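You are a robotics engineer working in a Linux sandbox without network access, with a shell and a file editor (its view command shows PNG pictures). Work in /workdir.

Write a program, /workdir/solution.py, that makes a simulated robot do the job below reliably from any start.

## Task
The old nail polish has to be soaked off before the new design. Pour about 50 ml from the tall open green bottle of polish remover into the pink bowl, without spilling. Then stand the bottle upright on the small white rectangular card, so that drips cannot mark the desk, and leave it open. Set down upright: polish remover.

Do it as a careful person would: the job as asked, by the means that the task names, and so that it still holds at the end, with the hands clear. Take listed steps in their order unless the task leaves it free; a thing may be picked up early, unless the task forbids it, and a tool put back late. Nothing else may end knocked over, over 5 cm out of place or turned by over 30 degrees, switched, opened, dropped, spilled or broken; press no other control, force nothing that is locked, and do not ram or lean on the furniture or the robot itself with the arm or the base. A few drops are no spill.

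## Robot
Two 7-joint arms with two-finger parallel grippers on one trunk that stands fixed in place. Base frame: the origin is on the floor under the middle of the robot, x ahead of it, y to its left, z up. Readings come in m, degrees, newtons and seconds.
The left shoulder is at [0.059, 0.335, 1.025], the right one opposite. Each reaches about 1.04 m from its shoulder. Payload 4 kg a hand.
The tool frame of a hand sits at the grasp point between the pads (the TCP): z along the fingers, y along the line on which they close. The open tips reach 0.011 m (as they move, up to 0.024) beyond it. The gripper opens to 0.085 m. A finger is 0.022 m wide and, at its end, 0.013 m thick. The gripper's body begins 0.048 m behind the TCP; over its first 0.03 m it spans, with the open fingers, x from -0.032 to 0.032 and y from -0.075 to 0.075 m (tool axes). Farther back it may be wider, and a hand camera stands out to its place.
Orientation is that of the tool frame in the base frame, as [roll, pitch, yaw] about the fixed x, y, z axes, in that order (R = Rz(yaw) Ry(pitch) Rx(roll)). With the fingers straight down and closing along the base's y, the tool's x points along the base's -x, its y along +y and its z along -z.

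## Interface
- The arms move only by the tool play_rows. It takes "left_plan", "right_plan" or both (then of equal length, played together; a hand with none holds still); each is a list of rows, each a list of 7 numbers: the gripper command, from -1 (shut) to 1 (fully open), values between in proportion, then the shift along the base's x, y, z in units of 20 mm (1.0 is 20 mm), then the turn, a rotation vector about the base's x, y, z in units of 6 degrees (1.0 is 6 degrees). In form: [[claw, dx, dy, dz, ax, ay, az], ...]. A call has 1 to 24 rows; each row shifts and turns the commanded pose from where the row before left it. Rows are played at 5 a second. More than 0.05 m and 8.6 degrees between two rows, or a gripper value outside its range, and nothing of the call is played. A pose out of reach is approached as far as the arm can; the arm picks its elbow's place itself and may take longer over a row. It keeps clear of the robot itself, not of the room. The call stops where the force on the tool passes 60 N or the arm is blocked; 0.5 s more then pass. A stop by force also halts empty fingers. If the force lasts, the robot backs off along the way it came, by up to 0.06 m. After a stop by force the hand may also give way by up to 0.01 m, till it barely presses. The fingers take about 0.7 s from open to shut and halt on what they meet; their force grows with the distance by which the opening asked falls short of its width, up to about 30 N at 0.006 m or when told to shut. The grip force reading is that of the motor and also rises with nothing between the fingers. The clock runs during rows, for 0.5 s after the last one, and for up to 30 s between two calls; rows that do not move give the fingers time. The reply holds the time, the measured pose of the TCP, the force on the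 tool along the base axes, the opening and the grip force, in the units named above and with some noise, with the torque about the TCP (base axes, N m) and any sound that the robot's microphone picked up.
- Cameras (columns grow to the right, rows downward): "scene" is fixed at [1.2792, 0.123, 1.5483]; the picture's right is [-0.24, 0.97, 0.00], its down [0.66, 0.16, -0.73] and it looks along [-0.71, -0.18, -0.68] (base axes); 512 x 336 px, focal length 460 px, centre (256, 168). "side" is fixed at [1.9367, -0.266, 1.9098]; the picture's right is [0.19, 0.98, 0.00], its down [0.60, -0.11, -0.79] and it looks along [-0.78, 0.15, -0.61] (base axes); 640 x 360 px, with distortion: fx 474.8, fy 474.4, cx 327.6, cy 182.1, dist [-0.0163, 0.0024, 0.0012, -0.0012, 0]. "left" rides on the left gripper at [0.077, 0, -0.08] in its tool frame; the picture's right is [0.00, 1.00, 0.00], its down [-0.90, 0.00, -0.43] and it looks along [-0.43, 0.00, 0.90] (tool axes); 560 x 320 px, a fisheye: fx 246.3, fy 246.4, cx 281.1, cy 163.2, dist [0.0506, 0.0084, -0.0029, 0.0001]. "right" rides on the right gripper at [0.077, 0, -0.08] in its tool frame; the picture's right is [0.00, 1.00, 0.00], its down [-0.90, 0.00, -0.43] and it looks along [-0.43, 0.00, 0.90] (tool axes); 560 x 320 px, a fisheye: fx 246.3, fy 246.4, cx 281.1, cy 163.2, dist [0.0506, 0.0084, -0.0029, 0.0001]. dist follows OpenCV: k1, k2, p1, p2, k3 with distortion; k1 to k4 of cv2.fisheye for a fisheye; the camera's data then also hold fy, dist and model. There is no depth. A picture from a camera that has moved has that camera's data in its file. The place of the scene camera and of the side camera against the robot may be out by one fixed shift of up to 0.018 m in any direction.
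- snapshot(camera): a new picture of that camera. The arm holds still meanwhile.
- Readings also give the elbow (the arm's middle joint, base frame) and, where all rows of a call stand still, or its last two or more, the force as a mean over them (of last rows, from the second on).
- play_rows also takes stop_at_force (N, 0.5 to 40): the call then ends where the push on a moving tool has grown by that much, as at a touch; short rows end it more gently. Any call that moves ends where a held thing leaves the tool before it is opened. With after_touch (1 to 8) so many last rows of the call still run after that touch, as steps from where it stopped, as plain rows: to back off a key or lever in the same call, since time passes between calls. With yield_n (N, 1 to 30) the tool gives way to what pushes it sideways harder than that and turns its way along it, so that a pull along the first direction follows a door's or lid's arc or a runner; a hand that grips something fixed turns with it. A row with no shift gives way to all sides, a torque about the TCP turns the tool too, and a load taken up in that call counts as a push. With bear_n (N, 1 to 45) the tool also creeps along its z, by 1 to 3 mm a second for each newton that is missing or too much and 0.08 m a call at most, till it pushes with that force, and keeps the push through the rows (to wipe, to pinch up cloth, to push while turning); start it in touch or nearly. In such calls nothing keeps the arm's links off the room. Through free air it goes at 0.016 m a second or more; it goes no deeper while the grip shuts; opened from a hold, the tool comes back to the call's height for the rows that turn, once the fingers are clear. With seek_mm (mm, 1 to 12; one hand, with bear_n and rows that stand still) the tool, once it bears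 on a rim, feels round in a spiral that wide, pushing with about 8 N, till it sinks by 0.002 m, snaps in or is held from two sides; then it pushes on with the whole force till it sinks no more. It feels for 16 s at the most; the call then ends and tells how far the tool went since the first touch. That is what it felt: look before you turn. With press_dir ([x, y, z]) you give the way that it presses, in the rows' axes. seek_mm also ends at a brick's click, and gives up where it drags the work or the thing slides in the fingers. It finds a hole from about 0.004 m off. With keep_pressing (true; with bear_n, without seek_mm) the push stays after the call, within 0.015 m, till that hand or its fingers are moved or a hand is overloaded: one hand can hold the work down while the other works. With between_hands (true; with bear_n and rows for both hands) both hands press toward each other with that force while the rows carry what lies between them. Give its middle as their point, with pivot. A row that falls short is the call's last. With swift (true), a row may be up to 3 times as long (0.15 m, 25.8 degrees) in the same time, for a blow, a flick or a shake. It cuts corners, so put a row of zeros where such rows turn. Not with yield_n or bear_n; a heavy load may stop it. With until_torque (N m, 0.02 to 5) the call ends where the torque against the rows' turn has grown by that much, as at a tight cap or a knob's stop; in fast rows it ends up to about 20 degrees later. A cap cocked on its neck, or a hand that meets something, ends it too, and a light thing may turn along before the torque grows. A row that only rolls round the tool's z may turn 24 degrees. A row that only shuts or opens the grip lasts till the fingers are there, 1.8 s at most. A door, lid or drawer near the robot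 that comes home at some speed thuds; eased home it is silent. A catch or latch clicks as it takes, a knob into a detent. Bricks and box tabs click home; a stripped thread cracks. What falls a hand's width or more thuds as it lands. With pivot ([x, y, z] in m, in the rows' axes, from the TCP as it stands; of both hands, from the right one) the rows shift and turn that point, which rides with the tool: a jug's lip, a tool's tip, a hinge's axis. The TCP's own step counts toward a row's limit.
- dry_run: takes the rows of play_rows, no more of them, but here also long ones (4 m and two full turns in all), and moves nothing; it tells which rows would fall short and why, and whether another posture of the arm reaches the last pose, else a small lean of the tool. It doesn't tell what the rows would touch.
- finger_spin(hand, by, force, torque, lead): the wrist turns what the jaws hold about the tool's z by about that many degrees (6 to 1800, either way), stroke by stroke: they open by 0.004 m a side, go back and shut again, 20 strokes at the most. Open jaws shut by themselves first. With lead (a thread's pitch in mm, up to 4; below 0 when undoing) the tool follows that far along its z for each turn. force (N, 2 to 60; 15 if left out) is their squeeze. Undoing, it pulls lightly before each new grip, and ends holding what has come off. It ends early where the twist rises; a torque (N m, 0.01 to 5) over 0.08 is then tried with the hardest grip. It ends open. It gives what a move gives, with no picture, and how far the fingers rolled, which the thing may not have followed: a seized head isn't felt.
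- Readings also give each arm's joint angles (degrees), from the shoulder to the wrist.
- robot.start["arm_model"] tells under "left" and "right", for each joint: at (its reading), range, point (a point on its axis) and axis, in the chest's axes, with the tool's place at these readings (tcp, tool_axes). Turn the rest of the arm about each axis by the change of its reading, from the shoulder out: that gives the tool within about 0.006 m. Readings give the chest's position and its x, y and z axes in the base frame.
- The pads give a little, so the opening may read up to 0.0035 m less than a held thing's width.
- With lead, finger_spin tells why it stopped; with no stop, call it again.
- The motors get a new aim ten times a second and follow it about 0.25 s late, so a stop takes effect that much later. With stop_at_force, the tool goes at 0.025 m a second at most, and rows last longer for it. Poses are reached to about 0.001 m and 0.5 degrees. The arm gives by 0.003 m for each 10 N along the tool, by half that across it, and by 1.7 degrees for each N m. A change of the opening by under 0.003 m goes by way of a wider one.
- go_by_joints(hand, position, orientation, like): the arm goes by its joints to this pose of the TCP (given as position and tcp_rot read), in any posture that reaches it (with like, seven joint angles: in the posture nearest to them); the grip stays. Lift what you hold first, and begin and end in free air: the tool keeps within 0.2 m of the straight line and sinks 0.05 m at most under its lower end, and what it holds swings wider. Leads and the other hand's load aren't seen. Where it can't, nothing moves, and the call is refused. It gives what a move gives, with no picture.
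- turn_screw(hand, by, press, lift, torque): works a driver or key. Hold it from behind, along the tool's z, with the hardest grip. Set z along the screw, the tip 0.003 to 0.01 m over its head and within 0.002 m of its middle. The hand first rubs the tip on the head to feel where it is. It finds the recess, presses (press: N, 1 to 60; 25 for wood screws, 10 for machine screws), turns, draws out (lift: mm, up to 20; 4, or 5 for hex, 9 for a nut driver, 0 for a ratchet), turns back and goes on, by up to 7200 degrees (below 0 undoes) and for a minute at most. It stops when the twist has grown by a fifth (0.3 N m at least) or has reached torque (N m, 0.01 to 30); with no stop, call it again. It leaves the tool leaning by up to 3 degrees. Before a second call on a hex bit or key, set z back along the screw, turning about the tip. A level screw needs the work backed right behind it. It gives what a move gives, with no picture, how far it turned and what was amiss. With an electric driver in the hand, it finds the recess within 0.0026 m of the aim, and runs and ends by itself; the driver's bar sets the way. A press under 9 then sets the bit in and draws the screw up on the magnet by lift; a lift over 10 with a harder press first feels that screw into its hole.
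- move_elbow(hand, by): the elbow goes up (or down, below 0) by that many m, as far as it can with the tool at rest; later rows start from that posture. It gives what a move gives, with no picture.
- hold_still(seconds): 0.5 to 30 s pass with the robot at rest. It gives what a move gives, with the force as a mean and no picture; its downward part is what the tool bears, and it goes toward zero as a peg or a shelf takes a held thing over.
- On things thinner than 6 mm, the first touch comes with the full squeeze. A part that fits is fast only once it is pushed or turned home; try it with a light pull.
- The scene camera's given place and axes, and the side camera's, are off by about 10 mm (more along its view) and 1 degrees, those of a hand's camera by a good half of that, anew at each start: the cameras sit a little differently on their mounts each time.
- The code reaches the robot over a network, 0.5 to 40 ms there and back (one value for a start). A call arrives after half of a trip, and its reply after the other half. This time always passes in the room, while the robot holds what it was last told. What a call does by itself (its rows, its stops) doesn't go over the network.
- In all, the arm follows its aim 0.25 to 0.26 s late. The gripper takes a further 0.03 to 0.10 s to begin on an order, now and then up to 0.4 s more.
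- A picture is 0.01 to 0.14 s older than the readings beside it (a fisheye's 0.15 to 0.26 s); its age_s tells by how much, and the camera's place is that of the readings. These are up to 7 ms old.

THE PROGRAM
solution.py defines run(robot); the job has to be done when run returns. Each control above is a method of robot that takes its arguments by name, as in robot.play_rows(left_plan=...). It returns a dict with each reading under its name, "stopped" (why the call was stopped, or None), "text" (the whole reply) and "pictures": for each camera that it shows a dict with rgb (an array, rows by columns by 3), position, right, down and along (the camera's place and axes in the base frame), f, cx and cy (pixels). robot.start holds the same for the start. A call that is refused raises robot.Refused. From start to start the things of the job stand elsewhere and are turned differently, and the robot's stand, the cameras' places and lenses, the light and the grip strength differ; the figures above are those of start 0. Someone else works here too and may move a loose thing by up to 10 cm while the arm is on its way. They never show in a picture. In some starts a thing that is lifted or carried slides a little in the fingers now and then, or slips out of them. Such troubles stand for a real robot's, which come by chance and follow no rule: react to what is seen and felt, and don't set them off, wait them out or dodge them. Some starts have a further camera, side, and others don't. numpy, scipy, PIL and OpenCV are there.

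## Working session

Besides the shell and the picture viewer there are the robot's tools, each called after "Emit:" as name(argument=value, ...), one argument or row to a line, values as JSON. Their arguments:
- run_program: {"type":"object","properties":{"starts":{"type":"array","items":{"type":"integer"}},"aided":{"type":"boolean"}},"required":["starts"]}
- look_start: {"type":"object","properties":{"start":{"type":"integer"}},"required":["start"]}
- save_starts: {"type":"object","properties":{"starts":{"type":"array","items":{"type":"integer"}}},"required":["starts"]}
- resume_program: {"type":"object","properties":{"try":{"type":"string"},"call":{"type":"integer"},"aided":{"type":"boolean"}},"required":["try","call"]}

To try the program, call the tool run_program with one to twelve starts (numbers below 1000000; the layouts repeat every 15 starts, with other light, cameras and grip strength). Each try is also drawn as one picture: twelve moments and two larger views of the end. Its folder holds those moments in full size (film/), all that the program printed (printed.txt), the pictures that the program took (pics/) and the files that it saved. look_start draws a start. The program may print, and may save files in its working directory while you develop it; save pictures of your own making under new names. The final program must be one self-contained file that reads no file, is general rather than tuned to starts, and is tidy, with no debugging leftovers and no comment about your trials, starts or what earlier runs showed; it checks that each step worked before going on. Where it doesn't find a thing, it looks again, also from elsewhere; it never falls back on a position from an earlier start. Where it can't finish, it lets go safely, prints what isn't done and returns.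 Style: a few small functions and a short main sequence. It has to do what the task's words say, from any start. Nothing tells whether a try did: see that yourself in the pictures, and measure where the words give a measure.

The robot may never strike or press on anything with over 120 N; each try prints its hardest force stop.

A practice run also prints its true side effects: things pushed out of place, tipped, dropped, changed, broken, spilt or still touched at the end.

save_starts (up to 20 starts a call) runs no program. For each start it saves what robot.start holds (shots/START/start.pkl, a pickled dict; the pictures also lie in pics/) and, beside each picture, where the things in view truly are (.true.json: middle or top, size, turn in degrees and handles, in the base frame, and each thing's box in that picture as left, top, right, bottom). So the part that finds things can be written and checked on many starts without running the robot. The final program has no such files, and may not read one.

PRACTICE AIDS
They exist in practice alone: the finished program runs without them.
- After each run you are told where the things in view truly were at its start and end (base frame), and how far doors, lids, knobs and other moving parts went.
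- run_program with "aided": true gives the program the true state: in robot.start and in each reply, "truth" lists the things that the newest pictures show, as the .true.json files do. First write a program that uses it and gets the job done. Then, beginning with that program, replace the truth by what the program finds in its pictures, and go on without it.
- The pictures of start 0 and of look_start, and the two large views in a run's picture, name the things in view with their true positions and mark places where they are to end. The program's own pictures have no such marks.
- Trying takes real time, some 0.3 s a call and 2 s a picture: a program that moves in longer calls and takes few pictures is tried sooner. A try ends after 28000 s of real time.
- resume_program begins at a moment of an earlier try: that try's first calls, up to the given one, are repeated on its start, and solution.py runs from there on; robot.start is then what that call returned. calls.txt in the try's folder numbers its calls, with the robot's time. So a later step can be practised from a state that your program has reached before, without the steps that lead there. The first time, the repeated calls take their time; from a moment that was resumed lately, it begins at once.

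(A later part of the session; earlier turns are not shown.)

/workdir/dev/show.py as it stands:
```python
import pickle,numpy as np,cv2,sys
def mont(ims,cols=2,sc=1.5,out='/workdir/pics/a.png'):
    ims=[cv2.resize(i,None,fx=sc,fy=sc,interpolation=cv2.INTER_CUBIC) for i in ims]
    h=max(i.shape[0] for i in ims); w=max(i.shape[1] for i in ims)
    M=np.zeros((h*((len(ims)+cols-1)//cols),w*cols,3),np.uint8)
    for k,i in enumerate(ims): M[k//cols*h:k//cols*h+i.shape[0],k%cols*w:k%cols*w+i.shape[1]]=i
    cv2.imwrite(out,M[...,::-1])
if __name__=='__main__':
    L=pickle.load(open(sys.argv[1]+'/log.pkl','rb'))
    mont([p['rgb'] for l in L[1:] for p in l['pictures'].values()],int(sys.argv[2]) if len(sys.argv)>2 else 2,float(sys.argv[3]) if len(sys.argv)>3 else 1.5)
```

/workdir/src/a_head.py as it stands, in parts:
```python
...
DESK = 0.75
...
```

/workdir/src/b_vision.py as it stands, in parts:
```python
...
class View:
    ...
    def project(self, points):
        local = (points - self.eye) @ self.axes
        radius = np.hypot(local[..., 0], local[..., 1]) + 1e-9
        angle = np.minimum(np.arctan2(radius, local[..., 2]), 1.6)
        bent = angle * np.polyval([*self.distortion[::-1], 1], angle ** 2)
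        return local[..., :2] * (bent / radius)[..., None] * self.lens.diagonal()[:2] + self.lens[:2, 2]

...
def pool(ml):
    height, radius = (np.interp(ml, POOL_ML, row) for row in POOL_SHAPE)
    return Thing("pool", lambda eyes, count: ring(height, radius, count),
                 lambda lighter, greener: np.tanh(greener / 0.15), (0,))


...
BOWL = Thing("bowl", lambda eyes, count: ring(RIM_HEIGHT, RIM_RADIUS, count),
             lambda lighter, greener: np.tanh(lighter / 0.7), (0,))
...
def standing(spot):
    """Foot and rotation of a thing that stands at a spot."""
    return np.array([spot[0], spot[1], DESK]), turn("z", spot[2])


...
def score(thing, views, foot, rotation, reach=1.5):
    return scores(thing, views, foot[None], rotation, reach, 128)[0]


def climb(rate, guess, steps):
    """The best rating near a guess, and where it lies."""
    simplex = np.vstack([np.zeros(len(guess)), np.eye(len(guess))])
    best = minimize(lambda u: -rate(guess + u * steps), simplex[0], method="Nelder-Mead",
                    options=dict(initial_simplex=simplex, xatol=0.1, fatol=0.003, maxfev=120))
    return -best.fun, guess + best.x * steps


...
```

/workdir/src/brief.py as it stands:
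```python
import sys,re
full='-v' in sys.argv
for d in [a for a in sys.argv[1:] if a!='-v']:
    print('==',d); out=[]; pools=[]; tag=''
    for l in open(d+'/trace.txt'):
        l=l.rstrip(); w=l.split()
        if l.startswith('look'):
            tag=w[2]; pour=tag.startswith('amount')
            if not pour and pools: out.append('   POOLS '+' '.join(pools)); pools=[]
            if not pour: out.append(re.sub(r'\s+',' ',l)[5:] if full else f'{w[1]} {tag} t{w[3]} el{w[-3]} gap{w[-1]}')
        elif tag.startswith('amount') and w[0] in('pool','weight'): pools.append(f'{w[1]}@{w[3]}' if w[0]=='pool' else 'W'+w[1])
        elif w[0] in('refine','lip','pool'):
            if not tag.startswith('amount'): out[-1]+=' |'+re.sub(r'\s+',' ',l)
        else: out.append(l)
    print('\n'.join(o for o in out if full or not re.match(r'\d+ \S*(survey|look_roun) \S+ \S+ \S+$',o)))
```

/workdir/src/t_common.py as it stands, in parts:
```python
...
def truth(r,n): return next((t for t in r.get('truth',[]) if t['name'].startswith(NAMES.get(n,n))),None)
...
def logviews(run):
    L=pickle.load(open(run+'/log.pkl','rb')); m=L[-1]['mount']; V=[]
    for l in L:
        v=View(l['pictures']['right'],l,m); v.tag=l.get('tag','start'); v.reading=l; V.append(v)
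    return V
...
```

Emit:
run_program(
  starts=[16,18],
  aided=true,
)

```text
start 16: the program ran to its end; ended at 805 s after 214 calls; force stops 0; side effects: white polish tipped; remover tipped; spilled 6 ml or g; white polish was pushed out of place; remover was dropped, not set down; something was spilt; picture: runs/014_start16/film.png
truly, at the start (base frame, m): polish remover bottle middle [0.714, -0.086, 0.832], turned -94.0 degrees; soaking bowl middle [0.64, 0.35, 0.773], turned -90.0 degrees; colour test card middle [0.784, -0.278, 0.75], turned -10.0 degrees; top coat brush cap middle [0.678, -0.156, 0.79], turned 170.0 degrees; mobile phone middle [0.645, -0.175, 0.756], turned -172.0 degrees; top coat bottle middle [0.678, -0.156, 0.78], turned 170.0 degrees
truly, at the end (base frame, m): polish remover bottle middle [0.693, -0.006, 0.783], turned -129.0 degrees; soaking bowl middle [0.64, 0.35, 0.773], turned -90.0 degrees; colour test card middle [0.784, -0.278, 0.75], turned -10.0 degrees; top coat brush cap middle [0.678, -0.156, 0.79], turned 170.0 degrees; top coat bottle middle [0.678, -0.156, 0.78], turned 170.0 degrees; cotton ball bag middle [0.86, -0.173, 0.778]; mobile phone middle [0.645, -0.175, 0.756], turned -172.0 degrees; red glitter pot lid middle [0.729, -0.138, 0.763], turned -90.0 degrees; cotton ball middle [0.754, -0.13, 0.764]; electric nail file middle [0.605, 0.521, 0.76], turned -90.0 degrees; red rhinestone lid middle [0.971, -0.213, 0.765], turned to -0.0 degrees (shut 0.0, open 110.0); silver rhinestone lid middle [1.005, -0.213, 0.765], turned to -0.0 degrees (shut 0.0, open 110.0); rhinestone case middle [1.005, -0.21, 0.757], turned -90.0 degrees; clean cotton swab middle [0.66, 0.488,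 0.753], turned -98.0 degrees; blue rhinestone lid middle [1.039, -0.213, 0.765], turned to -0.0 degrees (shut 0.0, open 110.0); clean cotton swab middle [0.693, 0.493, 0.753], turned -94.0 degrees
truly, parts that move: fan rotor turns from 0 (shut) to 360 (open) degrees: -0 at the start, -0 to -0 on the way, -0 at the end; mouse wheel turns from 0 (shut) to 360 (open) degrees: 0 at the start, 0 to 0 on the way, 0 at the end; sanding bit turns from 0 (shut) to 360 (open) degrees: 0 at the start, 0 to 0 on the way, 0 at the end; red rhinestone lid turns from 0 (shut) to 110 (open) degrees: -0 at the start, -0 to -0 on the way, -0 at the end; silver rhinestone lid turns from 0 (shut) to 110 (open) degrees: -0 at the start, -0 to -0 on the way, -0 at the end; blue rhinestone lid turns from 0 (shut) to 110 (open) degrees: -0 at the start, -0 to -0 on the way, -0 at the end; electric file switch slides from 0 (shut) to 9 (open) mm: 0 at the start, 0 to 0 on the way, 0 at the end; laptop latch slides from 0 (shut) to 6 (open) mm: 0 at the start, 0 to 0 on the way, 0 at the end
Not done: the place is out of reach. Poured 51 of 50 ml; the bottle is not on the card.

start 18: the program ran to its end; ended at 697 s after 185 calls; force stops 0; side effects: none; picture: runs/014_start18/film.png
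truly, at the start (base frame, m): polish remover bottle middle [0.764, -0.186, 0.832], turned -94.0 degrees; soaking bowl middle [0.69, 0.25, 0.773], turned -90.0 degrees; colour test card middle [0.826, -0.351, 0.75], turned 98.0 degrees; top coat brush cap middle [0.728, -0.257, 0.79], turned 170.0 degrees; mobile phone middle [0.695, -0.275, 0.756], turned -172.0 degrees; cotton wad middle [0.668, -0.05, 0.757]; top coat bottle middle [0.728, -0.257, 0.78], turned 170.0 degrees; remover cap middle [0.66, -0.11, 0.759], turned -90.0 degrees; clear palette dish middle [0.732, 0.039, 0.756], turned 161.0 degrees; dotting tool middle [0.702, -0.142, 0.753], turned 65.0 degrees; base coat brush cap middle [0.795, 0.083, 0.794], turned -174.0 degrees; sanding bit middle [0.655, 0.344, 0.76], turned to 0.0 degrees (shut 0.0, open 360.0); red polish brush cap middle [0.787, 0.007, 0.796], turned -165.0 degrees; used cotton swab middle [0.724, -0.154, 0.753], turned 75.0 degrees; base coat bottle middle [0.795, 0.083, 0.778], turned -174.0 degrees; red glitter pot lid middle [0.779, -0.238, 0.763], turned -90.0 degrees
truly, at the end (base frame, m): polish remover bottle middle [0.828, -0.349, 0.833], turned 107.0 degrees; soaking bowl middle [0.69, 0.25, 0.773], turned -90.0 degrees; colour test card middle [0.826, -0.351, 0.75], turned 98.0 degrees; top coat brush cap middle [0.728, -0.257, 0.79], turned 170.0 degrees; top coat bottle middle [0.728, -0.257, 0.78], turned 170.0 degrees; mobile phone middle [0.695, -0.275, 0.756], turned -172.0 degrees; red glitter pot lid middle [0.779, -0.238, 0.763], turned -90.0 degrees; cotton ball bag middle [0.91, -0.273, 0.778]; cotton ball middle [0.804, -0.23, 0.764]; red rhinestone lid middle [1.021, -0.313, 0.765], turned to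 -0.0 degrees (shut 0.0, open 110.0); used cotton swab middle [0.724, -0.154, 0.753], turned 75.0 degrees; dotting tool middle [0.702, -0.142, 0.753], turned 65.0 degrees; white polish brush cap middle [0.788, -0.11, 0.792], turned 180.0 degrees; silver rhinestone lid middle [1.055, -0.313, 0.765], turned to -0.0 degrees (shut 0.0, open 110.0); computer mouse middle [0.898, -0.132, 0.8], turned -106.0 degrees; rhinestone case middle [1.055, -0.31, 0.757], turned -90.0 degrees
truly, parts that move: sanding bit turns from 0 (shut) to 360 (open) degrees: 0 at the start, 0 to 0 on the way, 0 at the end; electric file switch slides from 0 (shut) to 9 (open) mm: 0 at the start, 0 to 0 on the way, 0 at the end; dial turns from 0 (shut) to 355 (open) degrees: 0 at the start, 0 to 0 on the way, 0 at the end; fan rotor turns from 0 (shut) to 360 (open) degrees: -0 at the start, -0 to -0 on the way, -0 at the end; mouse wheel turns from 0 (shut) to 360 (open) degrees: 0 at the start, 0 to 0 on the way, 0 at the end; red rhinestone lid turns from 0 (shut) to 110 (open) degrees: -0 at the start, -0 to -0 on the way, -0 at the end; silver rhinestone lid turns from 0 (shut) to 110 (open) degrees: -0 at the start, -0 to -0 on the way, -0 at the end
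Poured 52 ml; the open bottle stands on the card.
```

```bash
cd /workdir; python src/brief.py runs/014_start16 runs/014_start18; cat runs/014_start16/printed.txt; tail -60 runs/014_start16/calls.txt | cut -c1-200
```

```text
== runs/014_start16
1 run/survey/_look t13.8 el1.44 gap0.085
2 run/survey/_look t18.3 el1.37 gap0.085
3 run/survey/_look t24.7 el1.28 gap0.085
4 run/survey/_look t28.4 el1.34 gap0.085
   mount [ 0.  -6.2  6.9] [-0.12 -0.05 -0.1 ]
   search bottle 0.75 [ 0.714 -0.086 82.942] err [0.5, -0.2, -3.1]
   search card 0.84 [ 0.785 -0.276 -9.903] err [0.7, 1.6, 0.1]
   search bowl 0.68 [ 0.642  0.354 -2.39 ] err [1.8, 4.3, 87.6]
5 pick_up/close_on_/_look t47.1 el1.25 gap0.085 | refine bottle 0.74 shift 1.9 err [0.4, 1.7, 7.1]
6 pick_up/close_on_/_look t50.2 el1.15 gap0.085 | refine bottle 0.65 shift 4.0 err [1.2, 3.7, 2.5]
7 pick_up/lift/_look t55.5 el1.16 gap0.0377 | lip 0.66 [ 4.7 -1.9 69.3] true centre [ 0.7 -0.1 -13.1] 0
8 lift/check_hol/_look t59.2 el1.18 gap0.0353 | lip 0.77 [ 4.5 -2.2 44. ] true centre [ 0.7 -0. -37.5] 0
   STOP stopped in row 4 (right hand): the force on the tool changed by as much as was asked; the  [0.7139, -0.0863, 0.8703] 0.0353
9 locate/look_roun/_look t78.6 el1.28 gap0.0851
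10 locate/look_roun/_look t82.9 el1.4 gap0.0851
11 locate/look_roun/_look t87.6 el1.27 gap0.0851
   search bottle 0.72 [ 7.1400e-01 -8.6000e-02  8.9314e+01] err [-0.4, 0.3, 2.3]
12 pick_up/close_on_/_look t91.5 el1.21 gap0.0851 | refine bottle 0.79 shift 2.0 err [1.5, 0.9, 2.0]
13 pick_up/close_on_/_look t94.6 el1.13 gap0.0851 | refine bottle 0.62 shift 4.1 err [1.7, 3.8, 7.8]
14 pick_up/lift/_look t100.1 el1.14 gap0.0376 | lip 0.69 [ 4.5 -2.2 69.2] true centre [ 0.3 0.1 -13.4] 0
15 lift/check_hol/_look t103.2 el1.16 gap0.0376 | lip 0.67 [ 4.6 -2.3 69.4] true centre [ 0.5 -0.4 -13.7] 0
16 lift/check_hol/_look t107.9 el1.22 gap0.0376 | lip 0.74 [ 4.5 -2.6 69.1] true centre [ 0.5 -0.4 -13.5] 0
17 watch_bow/check_hol/_look t120.3 el1.23 gap0.0376 | lip 0.85 [ 1.2 -1.5 67.9] true centre [ -0.6 -0.6 -14.9] 47 | refine bowl 0.77 shift 4.4 err [1.6, -0.1, -79.9] | pool 0 tilt 47
18 watch_bow/check_hol/_look t125.0 el1.2 gap0.0367 | lip 0.77 [-0.7 1.4 61.6] true centre [ -1.2 -0.1 -19.6] 71 | refine bowl 0.77 shift 4.6 err [0.8, -0.2, -79.6] | pool 0 tilt 71
   weight 1.375
19 watch_bow/check_hol/_look t198.0 el1.19 gap0.0367 | lip 0.71 [-1.5 0.8 61.5] true centre [ -0.8 -0. -20. ] 76 | refine bowl 0.77 shift 4.6 err [0.7, -0.1, -64.8] | pool 0 tilt 76
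20 watch_bow/check_hol/_look t208.7 el1.19 gap0.0367 | lip 0.7 [-1.2 0.7 61.7] true centre [ -0.8 -0.7 -19.8] 77 | refine bowl 0.76 shift 4.9 err [0.9, -0.5, -61.8] | pool 0 tilt 77
21 watch_bow/check_hol/_look t219.3 el1.19 gap0.0367 | lip 0.7 [-1.5 1. 61.5] true centre [ -1. 0.2 -20.1] 78 | refine bowl 0.76 shift 4.6 err [0.7, -0.1, -70.4] | pool 0 tilt 78
22 watch_bow/check_hol/_look t230.1 el1.19 gap0.0367 | lip 0.7 [-1.4 1. 61.7] true centre [ -0.6 -0.5 -20.5] 79 | refine bowl 0.76 shift 4.6 err [0.8, -0.2, -79.0] | pool 0 tilt 79
23 watch_bow/check_hol/_look t240.8 el1.19 gap0.0367 | lip 0.69 [-1. 0.8 61.6] true centre [ -1. -0.1 -19.8] 80 | refine bowl 0.75 shift 4.8 err [0.8, -0.4, -64.4] | pool 0 tilt 80
24 watch_bow/check_hol/_look t251.7 el1.19 gap0.0367 | lip 0.68 [-1.3 0.7 61.4] true centre [ -0.8 -0.1 -20.4] 81 | refine bowl 0.74 shift 5.0 err [0.5, -0.5, -69.4] | pool 0 tilt 81
25 watch_bow/check_hol/_look t262.5 el1.18 gap0.0367 | lip 0.67 [-1.7 0.9 61.5] true centre [ -1. 0.2 -20.7] 81 | refine bowl 0.74 shift 5.2 err [0.5, -0.7, -67.0] | pool 0 tilt 81
26 watch_bow/check_hol/_look t273.3 el1.18 gap0.0367 | lip 0.65 [-1.5 0.9 61.7] true centre [ -0.9 -0.4 -20.6] 83 | refine bowl 0.74 shift 5.0 err [0.6, -0.5, -67.7] | pool 0 tilt 83
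27 watch_bow/check_hol/_look t283.8 el1.18 gap0.0367 | lip 0.64 [-1.9 0.8 61.7] true centre [ -1. -0. -20.1] 83 | refine bowl 0.72 shift 5.4 err [0.6, -0.9, -77.9] | pool 0 tilt 83
28 watch_bow/check_hol/_look t294.6 el1.18 gap0.0367 | lip 0.63 [-1.9 0.5 61.8] true centre [ -0.9 -0.7 -19.8] 84 | refine bowl 0.7 shift 6.0 err [0.2, -1.5, -70.1] | pool 0 tilt 84
29 watch_bow/check_hol/_look t305.3 el1.18 gap0.0367 | lip 0.61 [-1.8 0.7 61.7] true centre [ -1.2 -0.1 -20. ] 85 | refine bowl 0.71 shift 5.2 err [0.7, -0.8, -75.3] | pool 0 tilt 85
30 watch_bow/check_hol/_look t316.1 el1.17 gap0.0367 | lip 0.6 [-2. 1. 61.6] true centre [ -0.9 -0.1 -20.4] 86 | refine bowl 0.71 shift 5.1 err [0.8, -0.7, -59.4] | pool 0 tilt 86
31 watch_bow/check_hol/_look t327.3 el1.17 gap0.0367 | lip 0.59 [-2.1 1.1 62.1] true centre [ -1.2 -0.2 -19.8] 87 | refine bowl 0.7 shift 5.5 err [0.5, -1.0, -63.6] | pool 0 tilt 87
   weight 1.12
32 watch_bow/check_hol/_look t390.1 el1.17 gap0.0367 | lip 0.6 [-2.1 1. 62. ] true centre [ -1.2 -0.2 -19.8] 87 | refine bowl 0.7 shift 5.6 err [0.6, -1.1, -64.8] | pool 32.5 tilt 87
33 watch_bow/check_hol/_look t401.4 el1.17 gap0.0367 | lip 0.58 [-2.4 1. 62.2] true centre [ -1.3 -0.1 -19.8] 87 | refine bowl 0.71 shift 5.4 err [1.0, -1.0, -67.8] | pool 33.0 tilt 87
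34 watch_bow/check_hol/_look t412.1 el1.17 gap0.0367 | lip 0.58 [-2.3 1. 61.7] true centre [ -0.9 -0.4 -20. ] 88 | refine bowl 0.71 shift 5.1 err [0.7, -0.7, -71.9] | pool 34.5 tilt 88
35 watch_bow/check_hol/_look t421.5 el1.17 gap0.0367 | lip 0.58 [-2.4 1. 61.7] true centre [ -0.9 -0.4 -20. ] 88 | refine bowl 0.71 shift 5.3 err [0.7, -0.8, -66.3] | pool 34.5 tilt 88
36 watch_bow/check_hol/_look t432.1 el1.17 gap0.0367 | lip 0.58 [-2. 0.6 61.6] true centre [ -0.7 0.3 -20.5] 88 | refine bowl 0.7 shift 5.3 err [0.9, -0.9, -68.5] | pool 53.0 tilt 88
37 watch_bow/check_hol/_look t441.4 el1.17 gap0.0367 | lip 0.58 [-2. 0.6 61.7] true centre [ -0.7 0.3 -20.5] 88 | refine bowl 0.69 shift 5.2 err [0.7, -0.8, -72.2] | pool 59.0 tilt 88
38 watch_bow/check_hol/_look t450.7 el1.17 gap0.0367 | lip 0.59 [-2.1 0.7 61.7] true centre [ -0.7 0.3 -20.6] 88 | refine bowl 0.7 shift 5.2 err [0.9, -0.8, -65.9] | pool 51.5 tilt 88
39 watch_bow/check_hol/_look t460.3 el1.17 gap0.0367 | lip 0.58 [-2.2 0.6 61.8] true centre [ -0.7 0.3 -20.5] 88 | refine bowl 0.7 shift 5.4 err [0.9, -1.0, -62.9] | pool 51.5 tilt 88
   weight 0.955
40 watch_bow/check_hol/_look t523.6 el1.17 gap0.0367 | lip 0.59 [-2.3 0.6 61.7] true centre [ -0.7 0.3 -20.6] 88 | refine bowl 0.7 shift 5.2 err [0.7, -0.8, -63.8] | pool 51.0 tilt 88
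41 stand_on_/check_hol/_look t533.7 el1.26 gap0.0367 | lip 0.69 [-1.7 -0.7 62.9] true centre [ -1.4 -0.2 -19.8] 3
42 stand_on_/check_hol/_look t543.6 el1.15 gap0.0367 | lip 0.73 [-3.3 0.4 63.3] true centre [ -0.8 0. -20.1] 3 | refine card 0.76 shift 3.1 err [0.5, -1.5, 2.0]
43 set_down/check_hol/_look t548.7 el1.33 gap0.0367 | lip 0.73 [-2.4 0.3 62.6] true centre [ -1.4 -0.4 -20.5] 1
44 set_down/check_hol/_look t556.3 el1.26 gap0.0367 | lip 0.79 [-2.8 0.5 63.2] true centre [ -1.2 0.1 -20.2] 1
   STOP stopped in row 12 (right hand): the force on the tool changed by as much as was asked; the [0.789, -0.2777, 0.8538] 0.0367
45 set_down/check_hol/_look t562.3 el1.24 gap0.0367 | lip 0.79 [-2.6 0.2 62.8] true centre [ -0.7 -0.6 -19.9] 1
46 locate/look_roun/_look t574.9 el1.04 gap0.0853
47 locate/look_roun/_look t579.5 el1.38 gap0.0853
48 locate/look_roun/_look t583.8 el1.23 gap0.0853
   search bottle 0.72 [  0.786  -0.278 -16.291] err [1.2, 1.0, -1.3]
   search card 0.49 [6.1700e-01 4.6000e-02 9.0473e+01] err [-166.8, 323.8, -79.5]
49 pick_up/close_on_/_look t593.5 el1.3 gap0.0853 | refine bottle 0.81 shift 2.5 err [2.9, -0.8, 3.5]
50 pick_up/close_on_/_look t596.8 el1.19 gap0.0853 | refine bottle 0.67 shift 4.2 err [4.1, -2.1, -1.4]
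51 pick_up/lift/_look t602.4 el1.19 gap0.0375 | lip 0.76 [ 4. -0. 69.5] true centre [ 1.2 0.3 -13.6] 0
52 lift/check_hol/_look t606.5 el1.21 gap0.0375 | lip 0.76 [ 4. -0.3 69.3] true centre [ 0.6 0.1 -13.8] 0
53 lift/check_hol/_look t611.3 el1.28 gap0.0375 | lip 0.78 [ 4. 0.1 69.2] true centre [ 0.7 0.2 -13.1] 0
54 stand_on_/check_hol/_look t611.3 el1.28 gap0.0375 | lip 0.78 [ 4.1 0. 69.1] true centre [ 0.7 0.2 -13.1] 0
55 stand_on_/check_hol/_look t619.7 el1.34 gap0.0373 | lip 0.6 [ 1.7 -1.4 66.3] true centre [ -0.6 -0.4 -16. ] 1 | refine card 0.64 shift 11.6 err [-157.5, 316.9, -65.6]
56 locate/look_roun/_look t626.4 el1.34 gap0.0373
57 locate/look_roun/_look t629.7 el1.37 gap0.0373
58 locate/look_roun/_look t635.1 el1.12 gap0.0361
   search card 0.83 [ 0.785 -0.277 -9.743] err [0.5, 0.9, 0.3]
59 set_down/check_hol/_look t641.8 el1.34 gap0.0353 | lip 0.79 [-6.3 -0.3 48.1] true centre [ -3.5 0.4 -34.4] 2
60 set_down/check_hol/_look t649.6 el1.29 gap0.0353 | lip 0.82 [-6.3 -0.3 47.6] true centre [ -3.7 -0.4 -35.1] 2
   STOP stopped in row 12 (right hand): the force on the tool changed by as much as was asked; the [0.7909, -0.277, 0.8684] 0.0353
61 set_down/check_hol/_look t655.7 el1.28 gap0.0353 | lip 0.82 [-6.1 -0.4 47.7] true centre [ -3.9 -0.1 -34.9] 2
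62 locate/look_roun/_look t668.4 el1.25 gap0.0849
63 locate/look_roun/_look t672.6 el1.39 gap0.0849
64 locate/look_roun/_look t677.6 el1.23 gap0.0849
   search bottle 0.72 [ 0.781 -0.275 -3.836] err [0.4, 1.7, -0.8]
   search card 0.48 [6.1800e-01 4.6000e-02 9.1022e+01] err [-166.1, 324.2, -79.0]
65 pick_up/close_on_/_look t688.3 el1.37 gap0.0849 | refine bottle 0.79 shift 2.6 err [2.7, 0.5, 3.3]
66 pick_up/close_on_/_look t691.8 el1.26 gap0.0849 | refine bottle 0.61 shift 7.8 err [7.7, -1.0, -3.5]
67 pick_up/lift/_look t697.3 el1.25 gap0.0376 | lip 0.65 [ 3.7 -0.3 70. ] true centre [ 0.3 -0.1 -12.8] 0
68 lift/check_hol/_look t704.6 el1.28 gap0.0371 | lip 0.7 [-0.3 -0.4 67.8] true centre [ -1.8 0.5 -14.8] 1
69 lift/check_hol/_look t710.7 el1.35 gap0.0371 | lip 0.75 [-0.3 -0.5 67.8] true centre [ -1.8 0.1 -14.8] 1
70 stand_on_/check_hol/_look t710.7 el1.35 gap0.0371 | lip 0.75 [-0.3 -0.5 67.6] true centre [ -1.8 0.1 -14.8] 1
71 stand_on_/check_hol/_look t723.6 el1.32 gap0.037 | lip 0.63 [-1.3 -1.1 65.7] true centre [ -2.7 -0. -17.4] 1 | refine card 0.62 shift 10.5 err [-158.2, 317.3, -68.7]
72 set_down/check_hol/_look t731.6 el1.27 gap0.037 | lip 0.68 [-1.5 -1.6 65.5] true centre [ -2.5 0.3 -17. ] 1
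73 set_down/check_hol/_look t739.9 el1.2 gap0.037 | lip 0.81 [-1.7 -1.7 65.7] true centre [ -3.1 -0.1 -17.4] 1
   STOP stopped in row 9 (right hand): the force on the tool changed by as much as was asked; the  [0.6175, 0.0487, 0.8583] 0.037
74 set_down/check_hol/_look t745.9 el1.2 gap0.037 | lip 0.81 [-1.8 -1.7 65.7] true centre [ -2.9 -0.5 -17.5] 1
75 locate/look_roun/_look t765.5 el1.29 gap0.0849
76 locate/look_roun/_look t769.8 el1.41 gap0.0849
77 locate/look_roun/_look t774.5 el1.28 gap0.0849
   search bottle 0.39 [6.450e-01 2.900e-02 7.166e+01] err [-48.3, 34.9, 20.7]
78 locate/look_roun/_look t786.4 el1.03 gap0.0849
79 locate/look_roun/_look t791.0 el1.38 gap0.0849
80 locate/look_roun/_look t795.4 el1.23 gap0.0849
   search bottle 0.43 [ 1.062  0.459 48.401] err [368.8, 465.3, -2.6]
   search card 0.85 [ 0.784 -0.277 -9.644] err [0.1, 1.0, 0.4]
DISPLACED [('white polish brush cap', 36, 180.0, 164.0), ('white polish bottle', 24, 180.0, 164.0), ('cotton wad', 8, None, None)]
FINAL [-91.0, 272.0, 61.0] 79 real 2464
== runs/014_start18
1 run/survey/_look t14.3 el1.44 gap0.0852
2 run/survey/_look t18.9 el1.37 gap0.0852
3 run/survey/_look t25.4 el1.29 gap0.0852
4 run/survey/_look t29.0 el1.34 gap0.0852
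   mount [ 0.3 -2.3  0.8] [ 0.31 -0.29  0.12]
   search bottle 0.7 [ 0.764 -0.186 88.088] err [0.3, 0.2, 2.1]
   search card 0.8 [ 0.828 -0.351 97.935] err [2.0, 0.0, -0.1]
   search bowl 0.68 [ 0.694  0.253 -5.606] err [3.6, 2.6, 84.4]
5 pick_up/close_on_/_look t48.0 el1.2 gap0.0852 | refine bottle 0.63 shift 2.2 err [1.7, 1.8, 13.0]
6 pick_up/close_on_/_look t51.0 el1.11 gap0.0852 | refine bottle 0.57 shift 11.7 err [3.0, 11.5, 2.3]
7 locate/look_roun/_look t68.4 el1.26 gap0.0852
8 locate/look_roun/_look t72.7 el1.4 gap0.0852
9 locate/look_roun/_look t77.5 el1.25 gap0.0852
   search bottle 0.65 [ 0.765 -0.187 88.514] err [0.7, -1.5, 2.5]
10 pick_up/close_on_/_look t82.0 el1.19 gap0.0852 | refine bottle 0.64 shift 4.9 err [2.1, 3.3, 14.7]
11 pick_up/close_on_/_look t85.0 el1.11 gap0.0852 | refine bottle 0.57 shift 12.3 err [2.5, 10.7, 2.5]
12 locate/look_roun/_look t100.9 el1.26 gap0.0852
13 locate/look_roun/_look t105.2 el1.4 gap0.0852
14 locate/look_roun/_look t109.9 el1.25 gap0.0852
   search bottle 0.64 [ 0.764 -0.187 87.508] err [0.3, -1.0, 1.5]
15 pick_up/close_on_/_look t114.3 el1.19 gap0.0852 | refine bottle 0.64 shift 3.0 err [2.1, 1.4, 11.5]
16 pick_up/close_on_/_look t117.4 el1.11 gap0.0852 | refine bottle 0.57 shift 8.1 err [2.4, 6.8, -7.8]
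17 pick_up/lift/_look t122.8 el1.11 gap0.0374 | lip 0.62 [ 4.8 -3. 71.1] true centre [ 1.8 0.3 -12.3] 0
18 lift/check_hol/_look t126.1 el1.14 gap0.0374 | lip 0.66 [ 5.1 -2.8 70.5] true centre [ 1.7 0.4 -12.8] 0
   STOP stopped in row 20 (right hand): the force on the tool changed by as much as was asked; the [0.7648, -0.1881, 0.9154] 0.0214
19 locate/look_roun/_look t150.4 el1.26 gap0.0851
20 locate/look_roun/_look t154.7 el1.4 gap0.0851
21 locate/look_roun/_look t159.2 el1.25 gap0.0851
   search bottle 0.66 [ 0.768 -0.18  91.111] err [0.8, -0.2, 0.1]
22 turn_on_t/close_on_/_look t167.1 el1.37 gap0.0851 | refine bottle 0.68 shift 1.3 err [1.9, -0.9, 1.4]
23 turn_on_t/close_on_/_look t170.0 el1.27 gap0.0851 | refine bottle 0.65 shift 2.9 err [3.7, -0.4, 0.2]
24 locate/look_roun/_look t188.0 el1.26 gap0.0853
25 locate/look_roun/_look t192.4 el1.4 gap0.0853
26 locate/look_roun/_look t196.7 el1.25 gap0.0853
   search bottle 0.63 [ 0.766 -0.181 73.299] err [-0.3, -0.6, 4.3]
27 pick_up/close_on_/_look t200.9 el1.24 gap0.0853 | refine bottle 0.65 shift 3.3 err [1.9, 1.8, 21.4]
28 pick_up/close_on_/_look t204.0 el1.16 gap0.0853 | refine bottle 0.63 shift 11.9 err [4.1, 10.6, 3.5]
29 locate/look_roun/_look t219.2 el1.02 gap0.0853
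30 locate/look_roun/_look t223.9 el1.39 gap0.0853
31 locate/look_roun/_look t228.2 el1.25 gap0.0853
   search bottle 0.62 [ 0.766 -0.181 71.418] err [0.1, -1.0, 2.4]
32 pick_up/close_on_/_look t232.4 el1.25 gap0.0853 | refine bottle 0.65 shift 5.7 err [2.3, 4.3, -4.5]
33 pick_up/close_on_/_look t235.5 el1.16 gap0.0853 | refine bottle 0.6 shift 3.0 err [1.8, 1.5, 0.4]
34 pick_up/lift/_look t240.9 el1.16 gap0.0377 | lip 0.64 [ 4.5 -3. 70.3] true centre [ 1.7 0.1 -13. ] 1
35 lift/check_hol/_look t244.3 el1.18 gap0.0377 | lip 0.62 [ 4.5 -3. 70.1] true centre [ 1.5 0.7 -13.3] 1
36 lift/check_hol/_look t248.6 el1.24 gap0.0377 | lip 0.68 [ 4. -3.3 70.2] true centre [ 1.3 -0.4 -13.3] 1
37 watch_bow/check_hol/_look t260.8 el1.26 gap0.0373 | lip 0.82 [ 2.7 -0.8 69.1] true centre [ 0.1 -0. -15.3] 46 | refine bowl 0.76 shift 4.6 err [2.5, -1.8, -64.6] | pool 0 tilt 46
38 watch_bow/check_hol/_look t264.9 el1.23 gap0.0373 | lip 0.56 [ 2.7 -0.5 69.1] true centre [ -0.3 0.3 -14.4] 72 | refine bowl 0.76 shift 4.8 err [2.0, -1.9, -75.9] | pool 0 tilt 72
   weight 1.4
39 watch_bow/check_hol/_look t337.9 el1.22 gap0.0373 | lip 0.51 [ 2.7 -0.1 69.1] true centre [ 0.3 0.6 -14.4] 77 | refine bowl 0.76 shift 4.7 err [2.3, -1.9, -68.1] | pool 0 tilt 77
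40 watch_bow/check_hol/_look t348.5 el1.22 gap0.0373 | lip 0.52 [ 1.2 0.3 69.7] true centre [ 0. 0.5 -14.2] 79 | refine bowl 0.76 shift 4.7 err [2.2, -1.9, -59.9] | pool 0 tilt 79
41 watch_bow/check_hol/_look t359.8 el1.22 gap0.0373 | lip 0.51 [ 2.5 -0.9 68.8] true centre [ -0.2 -0.3 -14.1] 80 | refine bowl 0.75 shift 5.0 err [1.8, -2.0, -77.2] | pool 0 tilt 80
42 watch_bow/check_hol/_look t370.5 el1.22 gap0.0373 | lip 0.55 [ 2.4 -0.4 69.2] true centre [ 0.6 -0.5 -14.1] 80 | refine bowl 0.76 shift 4.9 err [2.0, -2.0, -79.3] | pool 0 tilt 80
43 watch_bow/check_hol/_look t381.2 el1.22 gap0.0373 | lip 0.52 [ 2.1 -0.4 68.9] true centre [ -0.1 0.2 -14.5] 81 | refine bowl 0.76 shift 5.2 err [1.7, -2.2, -77.0] | pool 0 tilt 81
44 watch_bow/check_hol/_look t392.0 el1.22 gap0.0373 | lip 0.53 [ 2.4 -0.4 69. ] true centre [ -0.2 0.2 -14.3] 82 | refine bowl 0.76 shift 5.1 err [2.0, -2.2, -70.1] | pool 0 tilt 82
45 watch_bow/check_hol/_look t402.8 el1.22 gap0.0373 | lip 0.53 [ 2.2 -0.5 68.9] true centre [ -0.2 -0.6 -14.1] 83 | refine bowl 0.75 shift 5.3 err [1.8, -2.3, -66.0] | pool 0 tilt 83
46 watch_bow/check_hol/_look t413.7 el1.21 gap0.0373 | lip 0.51 [ 2.8 -0.4 68.8] true centre [ 0.5 -0.1 -14.7] 84 | refine bowl 0.75 shift 5.3 err [2.0, -2.4, -65.6] | pool 0 tilt 84
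47 watch_bow/check_hol/_look t424.6 el1.21 gap0.0373 | lip 0.51 [ 2.7 -0.2 68.8] true centre [ 0.2 -0.1 -14.5] 85 | refine bowl 0.73 shift 5.1 err [2.0, -2.2, -74.5] | pool 0 tilt 85
48 watch_bow/check_hol/_look t435.1 el1.21 gap0.0373 | lip 0.49 [ 2.9 -0. 69. ] true centre [ -0. -0.2 -14.5] 85 | refine bowl 0.74 shift 5.2 err [2.4, -2.4, -83.0] | pool 0 tilt 85
49 watch_bow/check_hol/_look t446.0 el1.21 gap0.0373 | lip 0.48 [ 2.4 -0.1 68.9] true centre [ -0. 0. -14.4] 87 | refine bowl 0.73 shift 5.2 err [2.1, -2.3, -74.3] | pool 0 tilt 87
50 watch_bow/check_hol/_look t457.3 el1.21 gap0.0373 | lip 0.47 [ 2.1 -0. 69.1] true centre [ -0.4 -0.3 -14.8] 88 | refine bowl 0.72 shift 5.1 err [2.0, -2.2, -81.5] | pool 0 tilt 88
   weight 1.095
51 watch_bow/check_hol/_look t520.1 el1.21 gap0.0373 | lip 0.47 [ 2.6 -0.2 68.8] true centre [ -0.3 -0.2 -14.8] 88 | refine bowl 0.73 shift 4.9 err [2.1, -2.1, -78.2] | pool 32.0 tilt 88
52 watch_bow/check_hol/_look t531.1 el1.21 gap0.0373 | lip 0.45 [ 1.7 0.1 69.5] true centre [ 0.3 -0.1 -14.3] 88 | refine bowl 0.73 shift 5.3 err [2.2, -2.5, -69.4] | pool 54.0 tilt 88
53 watch_bow/check_hol/_look t541.1 el1.21 gap0.0373 | lip 0.46 [ 1.4 0.1 69.7] true centre [ 0.3 -0.1 -14.3] 88 | refine bowl 0.73 shift 5.4 err [2.2, -2.6, -73.7] | pool 49.0 tilt 88
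54 watch_bow/check_hol/_look t555.6 el1.21 gap0.0373 | lip 0.44 [ 1.7 0.1 69.5] true centre [ 0.3 -0.1 -14.3] 89 | refine bowl 0.73 shift 5.4 err [2.1, -2.5, -77.8] | pool 50.5 tilt 89
55 watch_bow/check_hol/_look t565.3 el1.21 gap0.0373 | lip 0.44 [ 1.6 0.1 69.6] true centre [ 0.3 -0.1 -14.3] 89 | refine bowl 0.73 shift 5.2 err [2.1, -2.4, -77.1] | pool 52.0 tilt 89
56 watch_bow/check_hol/_look t574.5 el1.21 gap0.0373 | lip 0.44 [ 1.6 0.1 69.6] true centre [ 0.3 -0.1 -14.3] 89 | refine bowl 0.73 shift 5.2 err [2.2, -2.4, -79.8] | pool 52.0 tilt 89
   weight 0.91
57 watch_bow/check_hol/_look t637.4 el1.21 gap0.0373 | lip 0.44 [ 1.5 0.1 69.7] true centre [ 0.3 -0.1 -14.3] 89 | refine bowl 0.73 shift 5.3 err [2.1, -2.5, -76.9] | pool 52.0 tilt 89
58 stand_on_/check_hol/_look t647.4 el1.27 gap0.0365 | lip 0.73 [-0.8 -2.1 62.4] true centre [ -1.1 -0.1 -20.9] 2
59 stand_on_/check_hol/_look t655.8 el1.16 gap0.0355 | lip 0.69 [-2.8 -1.4 55.1] true centre [ -2.7 -0.2 -28.1] 2 | refine card 0.77 shift 4.6 err [-0.9, -3.5, 3.2]
60 set_down/check_hol/_look t659.8 el1.07 gap0.0355 | lip 0.75 [-2.9 -0.6 54.6] true centre [ -2.5 -0.4 -28.2] 2
61 set_down/check_hol/_look t667.9 el1.01 gap0.0349 | lip 0.77 [-4.2 -0.8 51.2] true centre [ -3.1 0. -31.8] 1
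   STOP stopped in row 11 (right hand): the force on the tool changed by as much as was asked; the [0.8305, -0.355, 0.8653] 0.0349
62 set_down/check_hol/_look t676.4 el1.0 gap0.0349 | lip 0.77 [-4.3 -0.7 51. ] true centre [ -3.6 -0.2 -31.6] 1
63 locate/look_roun/_look t687.8 el1.07 gap0.0848
64 locate/look_roun/_look t692.3 el1.37 gap0.0848
65 locate/look_roun/_look t696.6 el1.2 gap0.0848
   search bottle 0.69 [  0.829  -0.348 111.834] err [1.0, 0.8, 4.8]
   search card 0.61 [ 0.826 -0.352 97.873] err [0.2, -0.5, -0.1]
DISPLACED []
FINAL [2.0, 2.0, 9.0] 0 real 2064
Not done: the place is out of reach. Poured 51 of 50 ml; the bottle is not on the card.
155 635.2 s snapshot
156 641.8 s play_rows
157 641.8 s snapshot
158 645.5 s play_rows
159 649.6 s play_rows
160 649.6 s snapshot
161 652.9 s play_rows
162 655.7 s play_rows
163 655.8 s snapshot
164 660.4 s play_rows
165 662.3 s play_rows
166 664.9 s play_rows
167 668.4 s play_rows
168 668.5 s snapshot
169 672.6 s play_rows
170 672.7 s snapshot
171 677.6 s play_rows
172 677.6 s snapshot
173 688.3 s play_rows
174 688.3 s snapshot
175 691.8 s play_rows
176 691.8 s snapshot
177 694.7 s play_rows
178 697.3 s play_rows
179 697.3 s snapshot
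180 704.6 s play_rows
181 704.6 s snapshot
182 710.7 s play_rows
183 710.7 s snapshot
184 712.6 s snapshot
185 723.6 s play_rows
186 723.6 s snapshot
187 731.6 s play_rows
188 731.7 s snapshot
189 735.1 s play_rows
190 739.9 s play_rows
191 739.9 s snapshot
192 743.6 s play_rows
193 745.9 s play_rows
194 745.9 s snapshot
195 752.4 s play_rows
196 754.4 s play_rows
197 757.1 s play_rows
198 763.2 s play_rows
199 765.5 s play_rows
200 765.5 s snapshot
201 769.8 s play_rows
202 769.9 s snapshot
203 774.5 s play_rows
204 774.5 s snapshot
205 782.4 s play_rows
206 786.4 s play_rows
207 786.5 s snapshot
208 791.0 s play_rows
209 791.0 s snapshot
210 795.4 s play_rows
211 795.5 s snapshot
212 801.6 s play_rows
213 803.5 s play_rows
214 805.0 s play_rows
```

View /workdir/runs/014_start16/film.png

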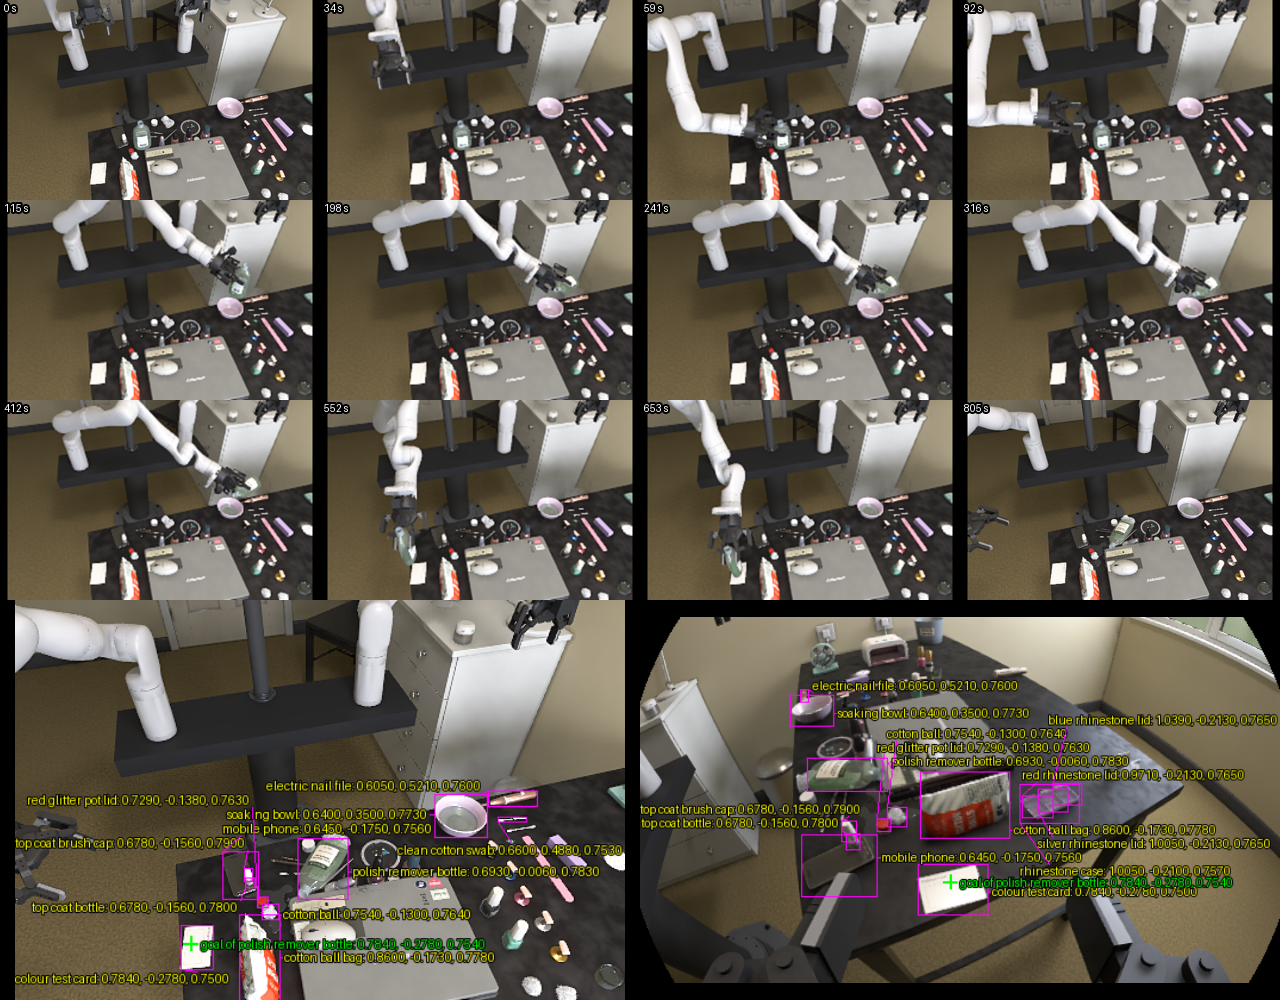

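```bash
cd /workdir; cat src/t_common.py; cat src/t4.py; ls -la --time-style=full-iso runs/014_start16 runs/014_start18 | head -40
```

```text
import pickle,glob,time,sys
sys.path.insert(0,'/workdir/dev')
from show import mont
for f in ('a_head.py','b_vision.py','c_hand.py','d_task.py'): exec(compile(open('/workdir/src/'+f).read(),f,'exec'))
np.set_printoptions(precision=4,suppress=True,linewidth=200)
NAMES={'bottle':'polish remover b','card':'colour','bowl':'soaking'}
def truth(r,n): return next((t for t in r.get('truth',[]) if t['name'].startswith(NAMES.get(n,n))),None)
def load(run,tags=None,mount=np.zeros(6)):
    V=[]
    for l in pickle.load(open(run+'/log.pkl','rb')):
        if 'right' in l['pictures'] and (tags is None or l.get('tag','start') in tags):
            v=View(l['pictures']['right'],l,mount); v.tag=l.get('tag','start'); v.reading=l; V.append(v)
    return V
def err(spot,t): return np.round([(spot[0]-t['centre'][0])*1000,(spot[1]-t['centre'][1])*1000,(spot[2]-t['yaw']+90)%180-90],1)
DBG=[0]
def logviews(run):
    L=pickle.load(open(run+'/log.pkl','rb')); m=L[-1]['mount']; V=[]
    for l in L:
        v=View(l['pictures']['right'],l,m); v.tag=l.get('tag','start'); v.reading=l; V.append(v)
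    return V
def draw(v,P,crop=(0,0),sc=2,im=None):
    if im is None: im=cv2.resize(v.rgb[crop[1]:,crop[0]:],None,fx=sc,fy=sc,interpolation=cv2.INTER_CUBIC)
    P=P[np.isfinite(P[:,0])]
    for p in (v.project(P)-crop)*sc+(sc-1)/2: cv2.circle(im,tuple(p.round().astype(int)),1,(255,0,0),-1)
    return im
from t_common import *
import json
for s in range(15):
    th={}
    for f in glob.glob(f'../shots/{s}/pics/*.true.json'):
        for t in json.load(open(f))['things']: th[t['name']]=t
    sp={k:np.array([*th[n]['centre'][:2],th[n]['yaw']]) for k,n in (('b','polish remover bottle'),('c','colour test card'),('w','soaking bowl'))}
    b=sp['b']; h=best_heading(b,b[2]); out=[s,'grasp',h,round(askew(h,b[2]))]
    if abs(askew(h,b[2]))>10:
        h=best_heading(b,b[2]+90); w=best_heading(b,b[2]+90-np.copysign(45,h-radial(b)+10)); y=b[2]+w-h; h2=best_heading(b,y); out+=['turn',h,w,'then',h2,round(askew(h2,y))]
    c=sp['c']; h=best_heading(c,c[2]); out+=['card',h,round(askew(h,c[2]))]
    J=Job.__new__(Job); J.hold=None; out+=['views',len(J.viewpoints(b)),len(J.viewpoints(c))]; J.hold=Hold(np.array([0,0,.06]),np.array([0,0,-.105]),0); out+=[len(J.viewpoints(c)),len(J.viewpoints(sp['w']))]
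    print(*out)
for s in (0,4):
    V=load(f'../runs/009_start{s}'); m=calibrate(V[:5]); r,bowl=search(BOWL,V[1:5]); w0=[v for v in V if v.tag=='s0_a'][0].reading['w']
    for v in V:
        v.remount(m)
        if v.tag[-2:] in('_f','_p','_a'): t=time.time(); print(v.tag,read_pool(v,bowl),round((w0-v.reading['w'])/.0088) if 'w' in v.reading else '',round(refine(BOWL,[v],bowl)[0],2),end=' | ' if v.tag[-1]!='a' else '\n')
runs/014_start16:
total 46196
drwxr-xr-x  4 agent agent     4096 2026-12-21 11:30:35.970120219 +0000 .
drwxr-xr-x 33 agent agent     4096 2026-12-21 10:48:17.434120219 +0000 ..
-rw-r--r--  1 agent agent     4514 1970-01-01 00:00:00.000000000 +0000 calls.txt
drwxr-xr-x  2 agent agent     4096 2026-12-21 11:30:35.910120219 +0000 film
-rw-r--r--  1 agent agent  1588947 1970-01-01 00:00:00.000000000 +0000 film.png
-rw-r--r--  1 agent agent 45632962 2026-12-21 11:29:21.870120219 +0000 log.pkl
drwxr-xr-x  2 agent agent     4096 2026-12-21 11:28:59.505204711 +0000 pics
-rw-r--r--  1 agent agent       88 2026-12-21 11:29:03.670120219 +0000 printed.txt
-rw-r--r--  1 agent agent    33720 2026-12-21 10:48:16.917863856 +0000 solution.py
-rw-r--r--  1 agent agent    16029 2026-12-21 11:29:21.873638738 +0000 trace.txt

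runs/014_start18:
total 38176
drwxr-xr-x  4 agent agent     4096 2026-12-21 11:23:41.434120219 +0000 .
drwxr-xr-x 33 agent agent     4096 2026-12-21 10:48:17.434120219 +0000 ..
-rw-r--r--  1 agent agent     3891 1970-01-01 00:00:00.000000000 +0000 calls.txt
drwxr-xr-x  2 agent agent     4096 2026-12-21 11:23:41.354120219 +0000 film
-rw-r--r--  1 agent agent  1500829 1970-01-01 00:00:00.000000000 +0000 film.png
-rw-r--r--  1 agent agent 37507281 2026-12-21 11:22:42.862120219 +0000 log.pkl
drwxr-xr-x  2 agent agent     4096 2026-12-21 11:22:37.641093987 +0000 pics
-rw-r--r--  1 agent agent       50 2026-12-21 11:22:42.810120219 +0000 printed.txt
-rw-r--r--  1 agent agent    33720 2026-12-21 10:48:17.441443885 +0000 solution.py
-rw-r--r--  1 agent agent    12490 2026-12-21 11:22:42.866034261 +0000 trace.txt
```

```bash
cd /workdir/src; cat > t5.py <<'E'
from t_common import *
ims=[]
for run,idx in (('014_start16',[27,28,29,30,31,32,36,37,38]),('014_start18',[46,47,48,49,50,51,52,53,54])):
    V=logviews('../runs/'+run); t=truth(V[30].reading,'bowl'); bowl=np.array([*t['centre'][:2],0])
    for i in idx:
        v=V[i]; c=v.project(np.array([*bowl[:2],DESK+.03])).round().astype(int)
        foot,rot=standing(bowl); _,foot=climb(lambda p:score(BOWL,[v],p,rot,2),foot,.002)
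        r,ml=max((score(pool(ml),[v],foot,rot,2),ml) for ml in np.arange(3,114,.5))
        P=v.project(np.array([foot+[x,y,.008] for x in np.arange(-.015,.016,.005) for y in np.arange(-.015,.016,.005)])).round().astype(int)
        g=np.nanmedian(v.tones[P[:,1],P[:,0],1])
        x0,y0=max(c[0]-90,0),max(c[1]-70,0)
        im=cv2.resize(v.rgb[y0:y0+140,x0:x0+180],(360,280),interpolation=cv2.INTER_CUBIC).copy()
        cv2.putText(im,f'{i} {ml} s{r:.2f} g{g:.2f}',(5,20),0,.7,(255,255,0),2); ims.append(im)
im=np.vstack([np.hstack(ims[k:k+5]+[np.zeros_like(ims[0])]*(5-len(ims[k:k+5]))) for k in range(0,18,5)])
cv2.imwrite('../pics/a.png',im[...,::-1])
E
python t5.py
```

```text
Traceback (most recent call last):
  File "/workdir/src/t5.py", line 10, in <module>
    g=np.nanmedian(v.tones[P[:,1],P[:,0],1])
                   ~~~~~~~^^^^^^^^^^^^^^^^^
IndexError: index 560 is out of bounds for axis 1 with size 560
```

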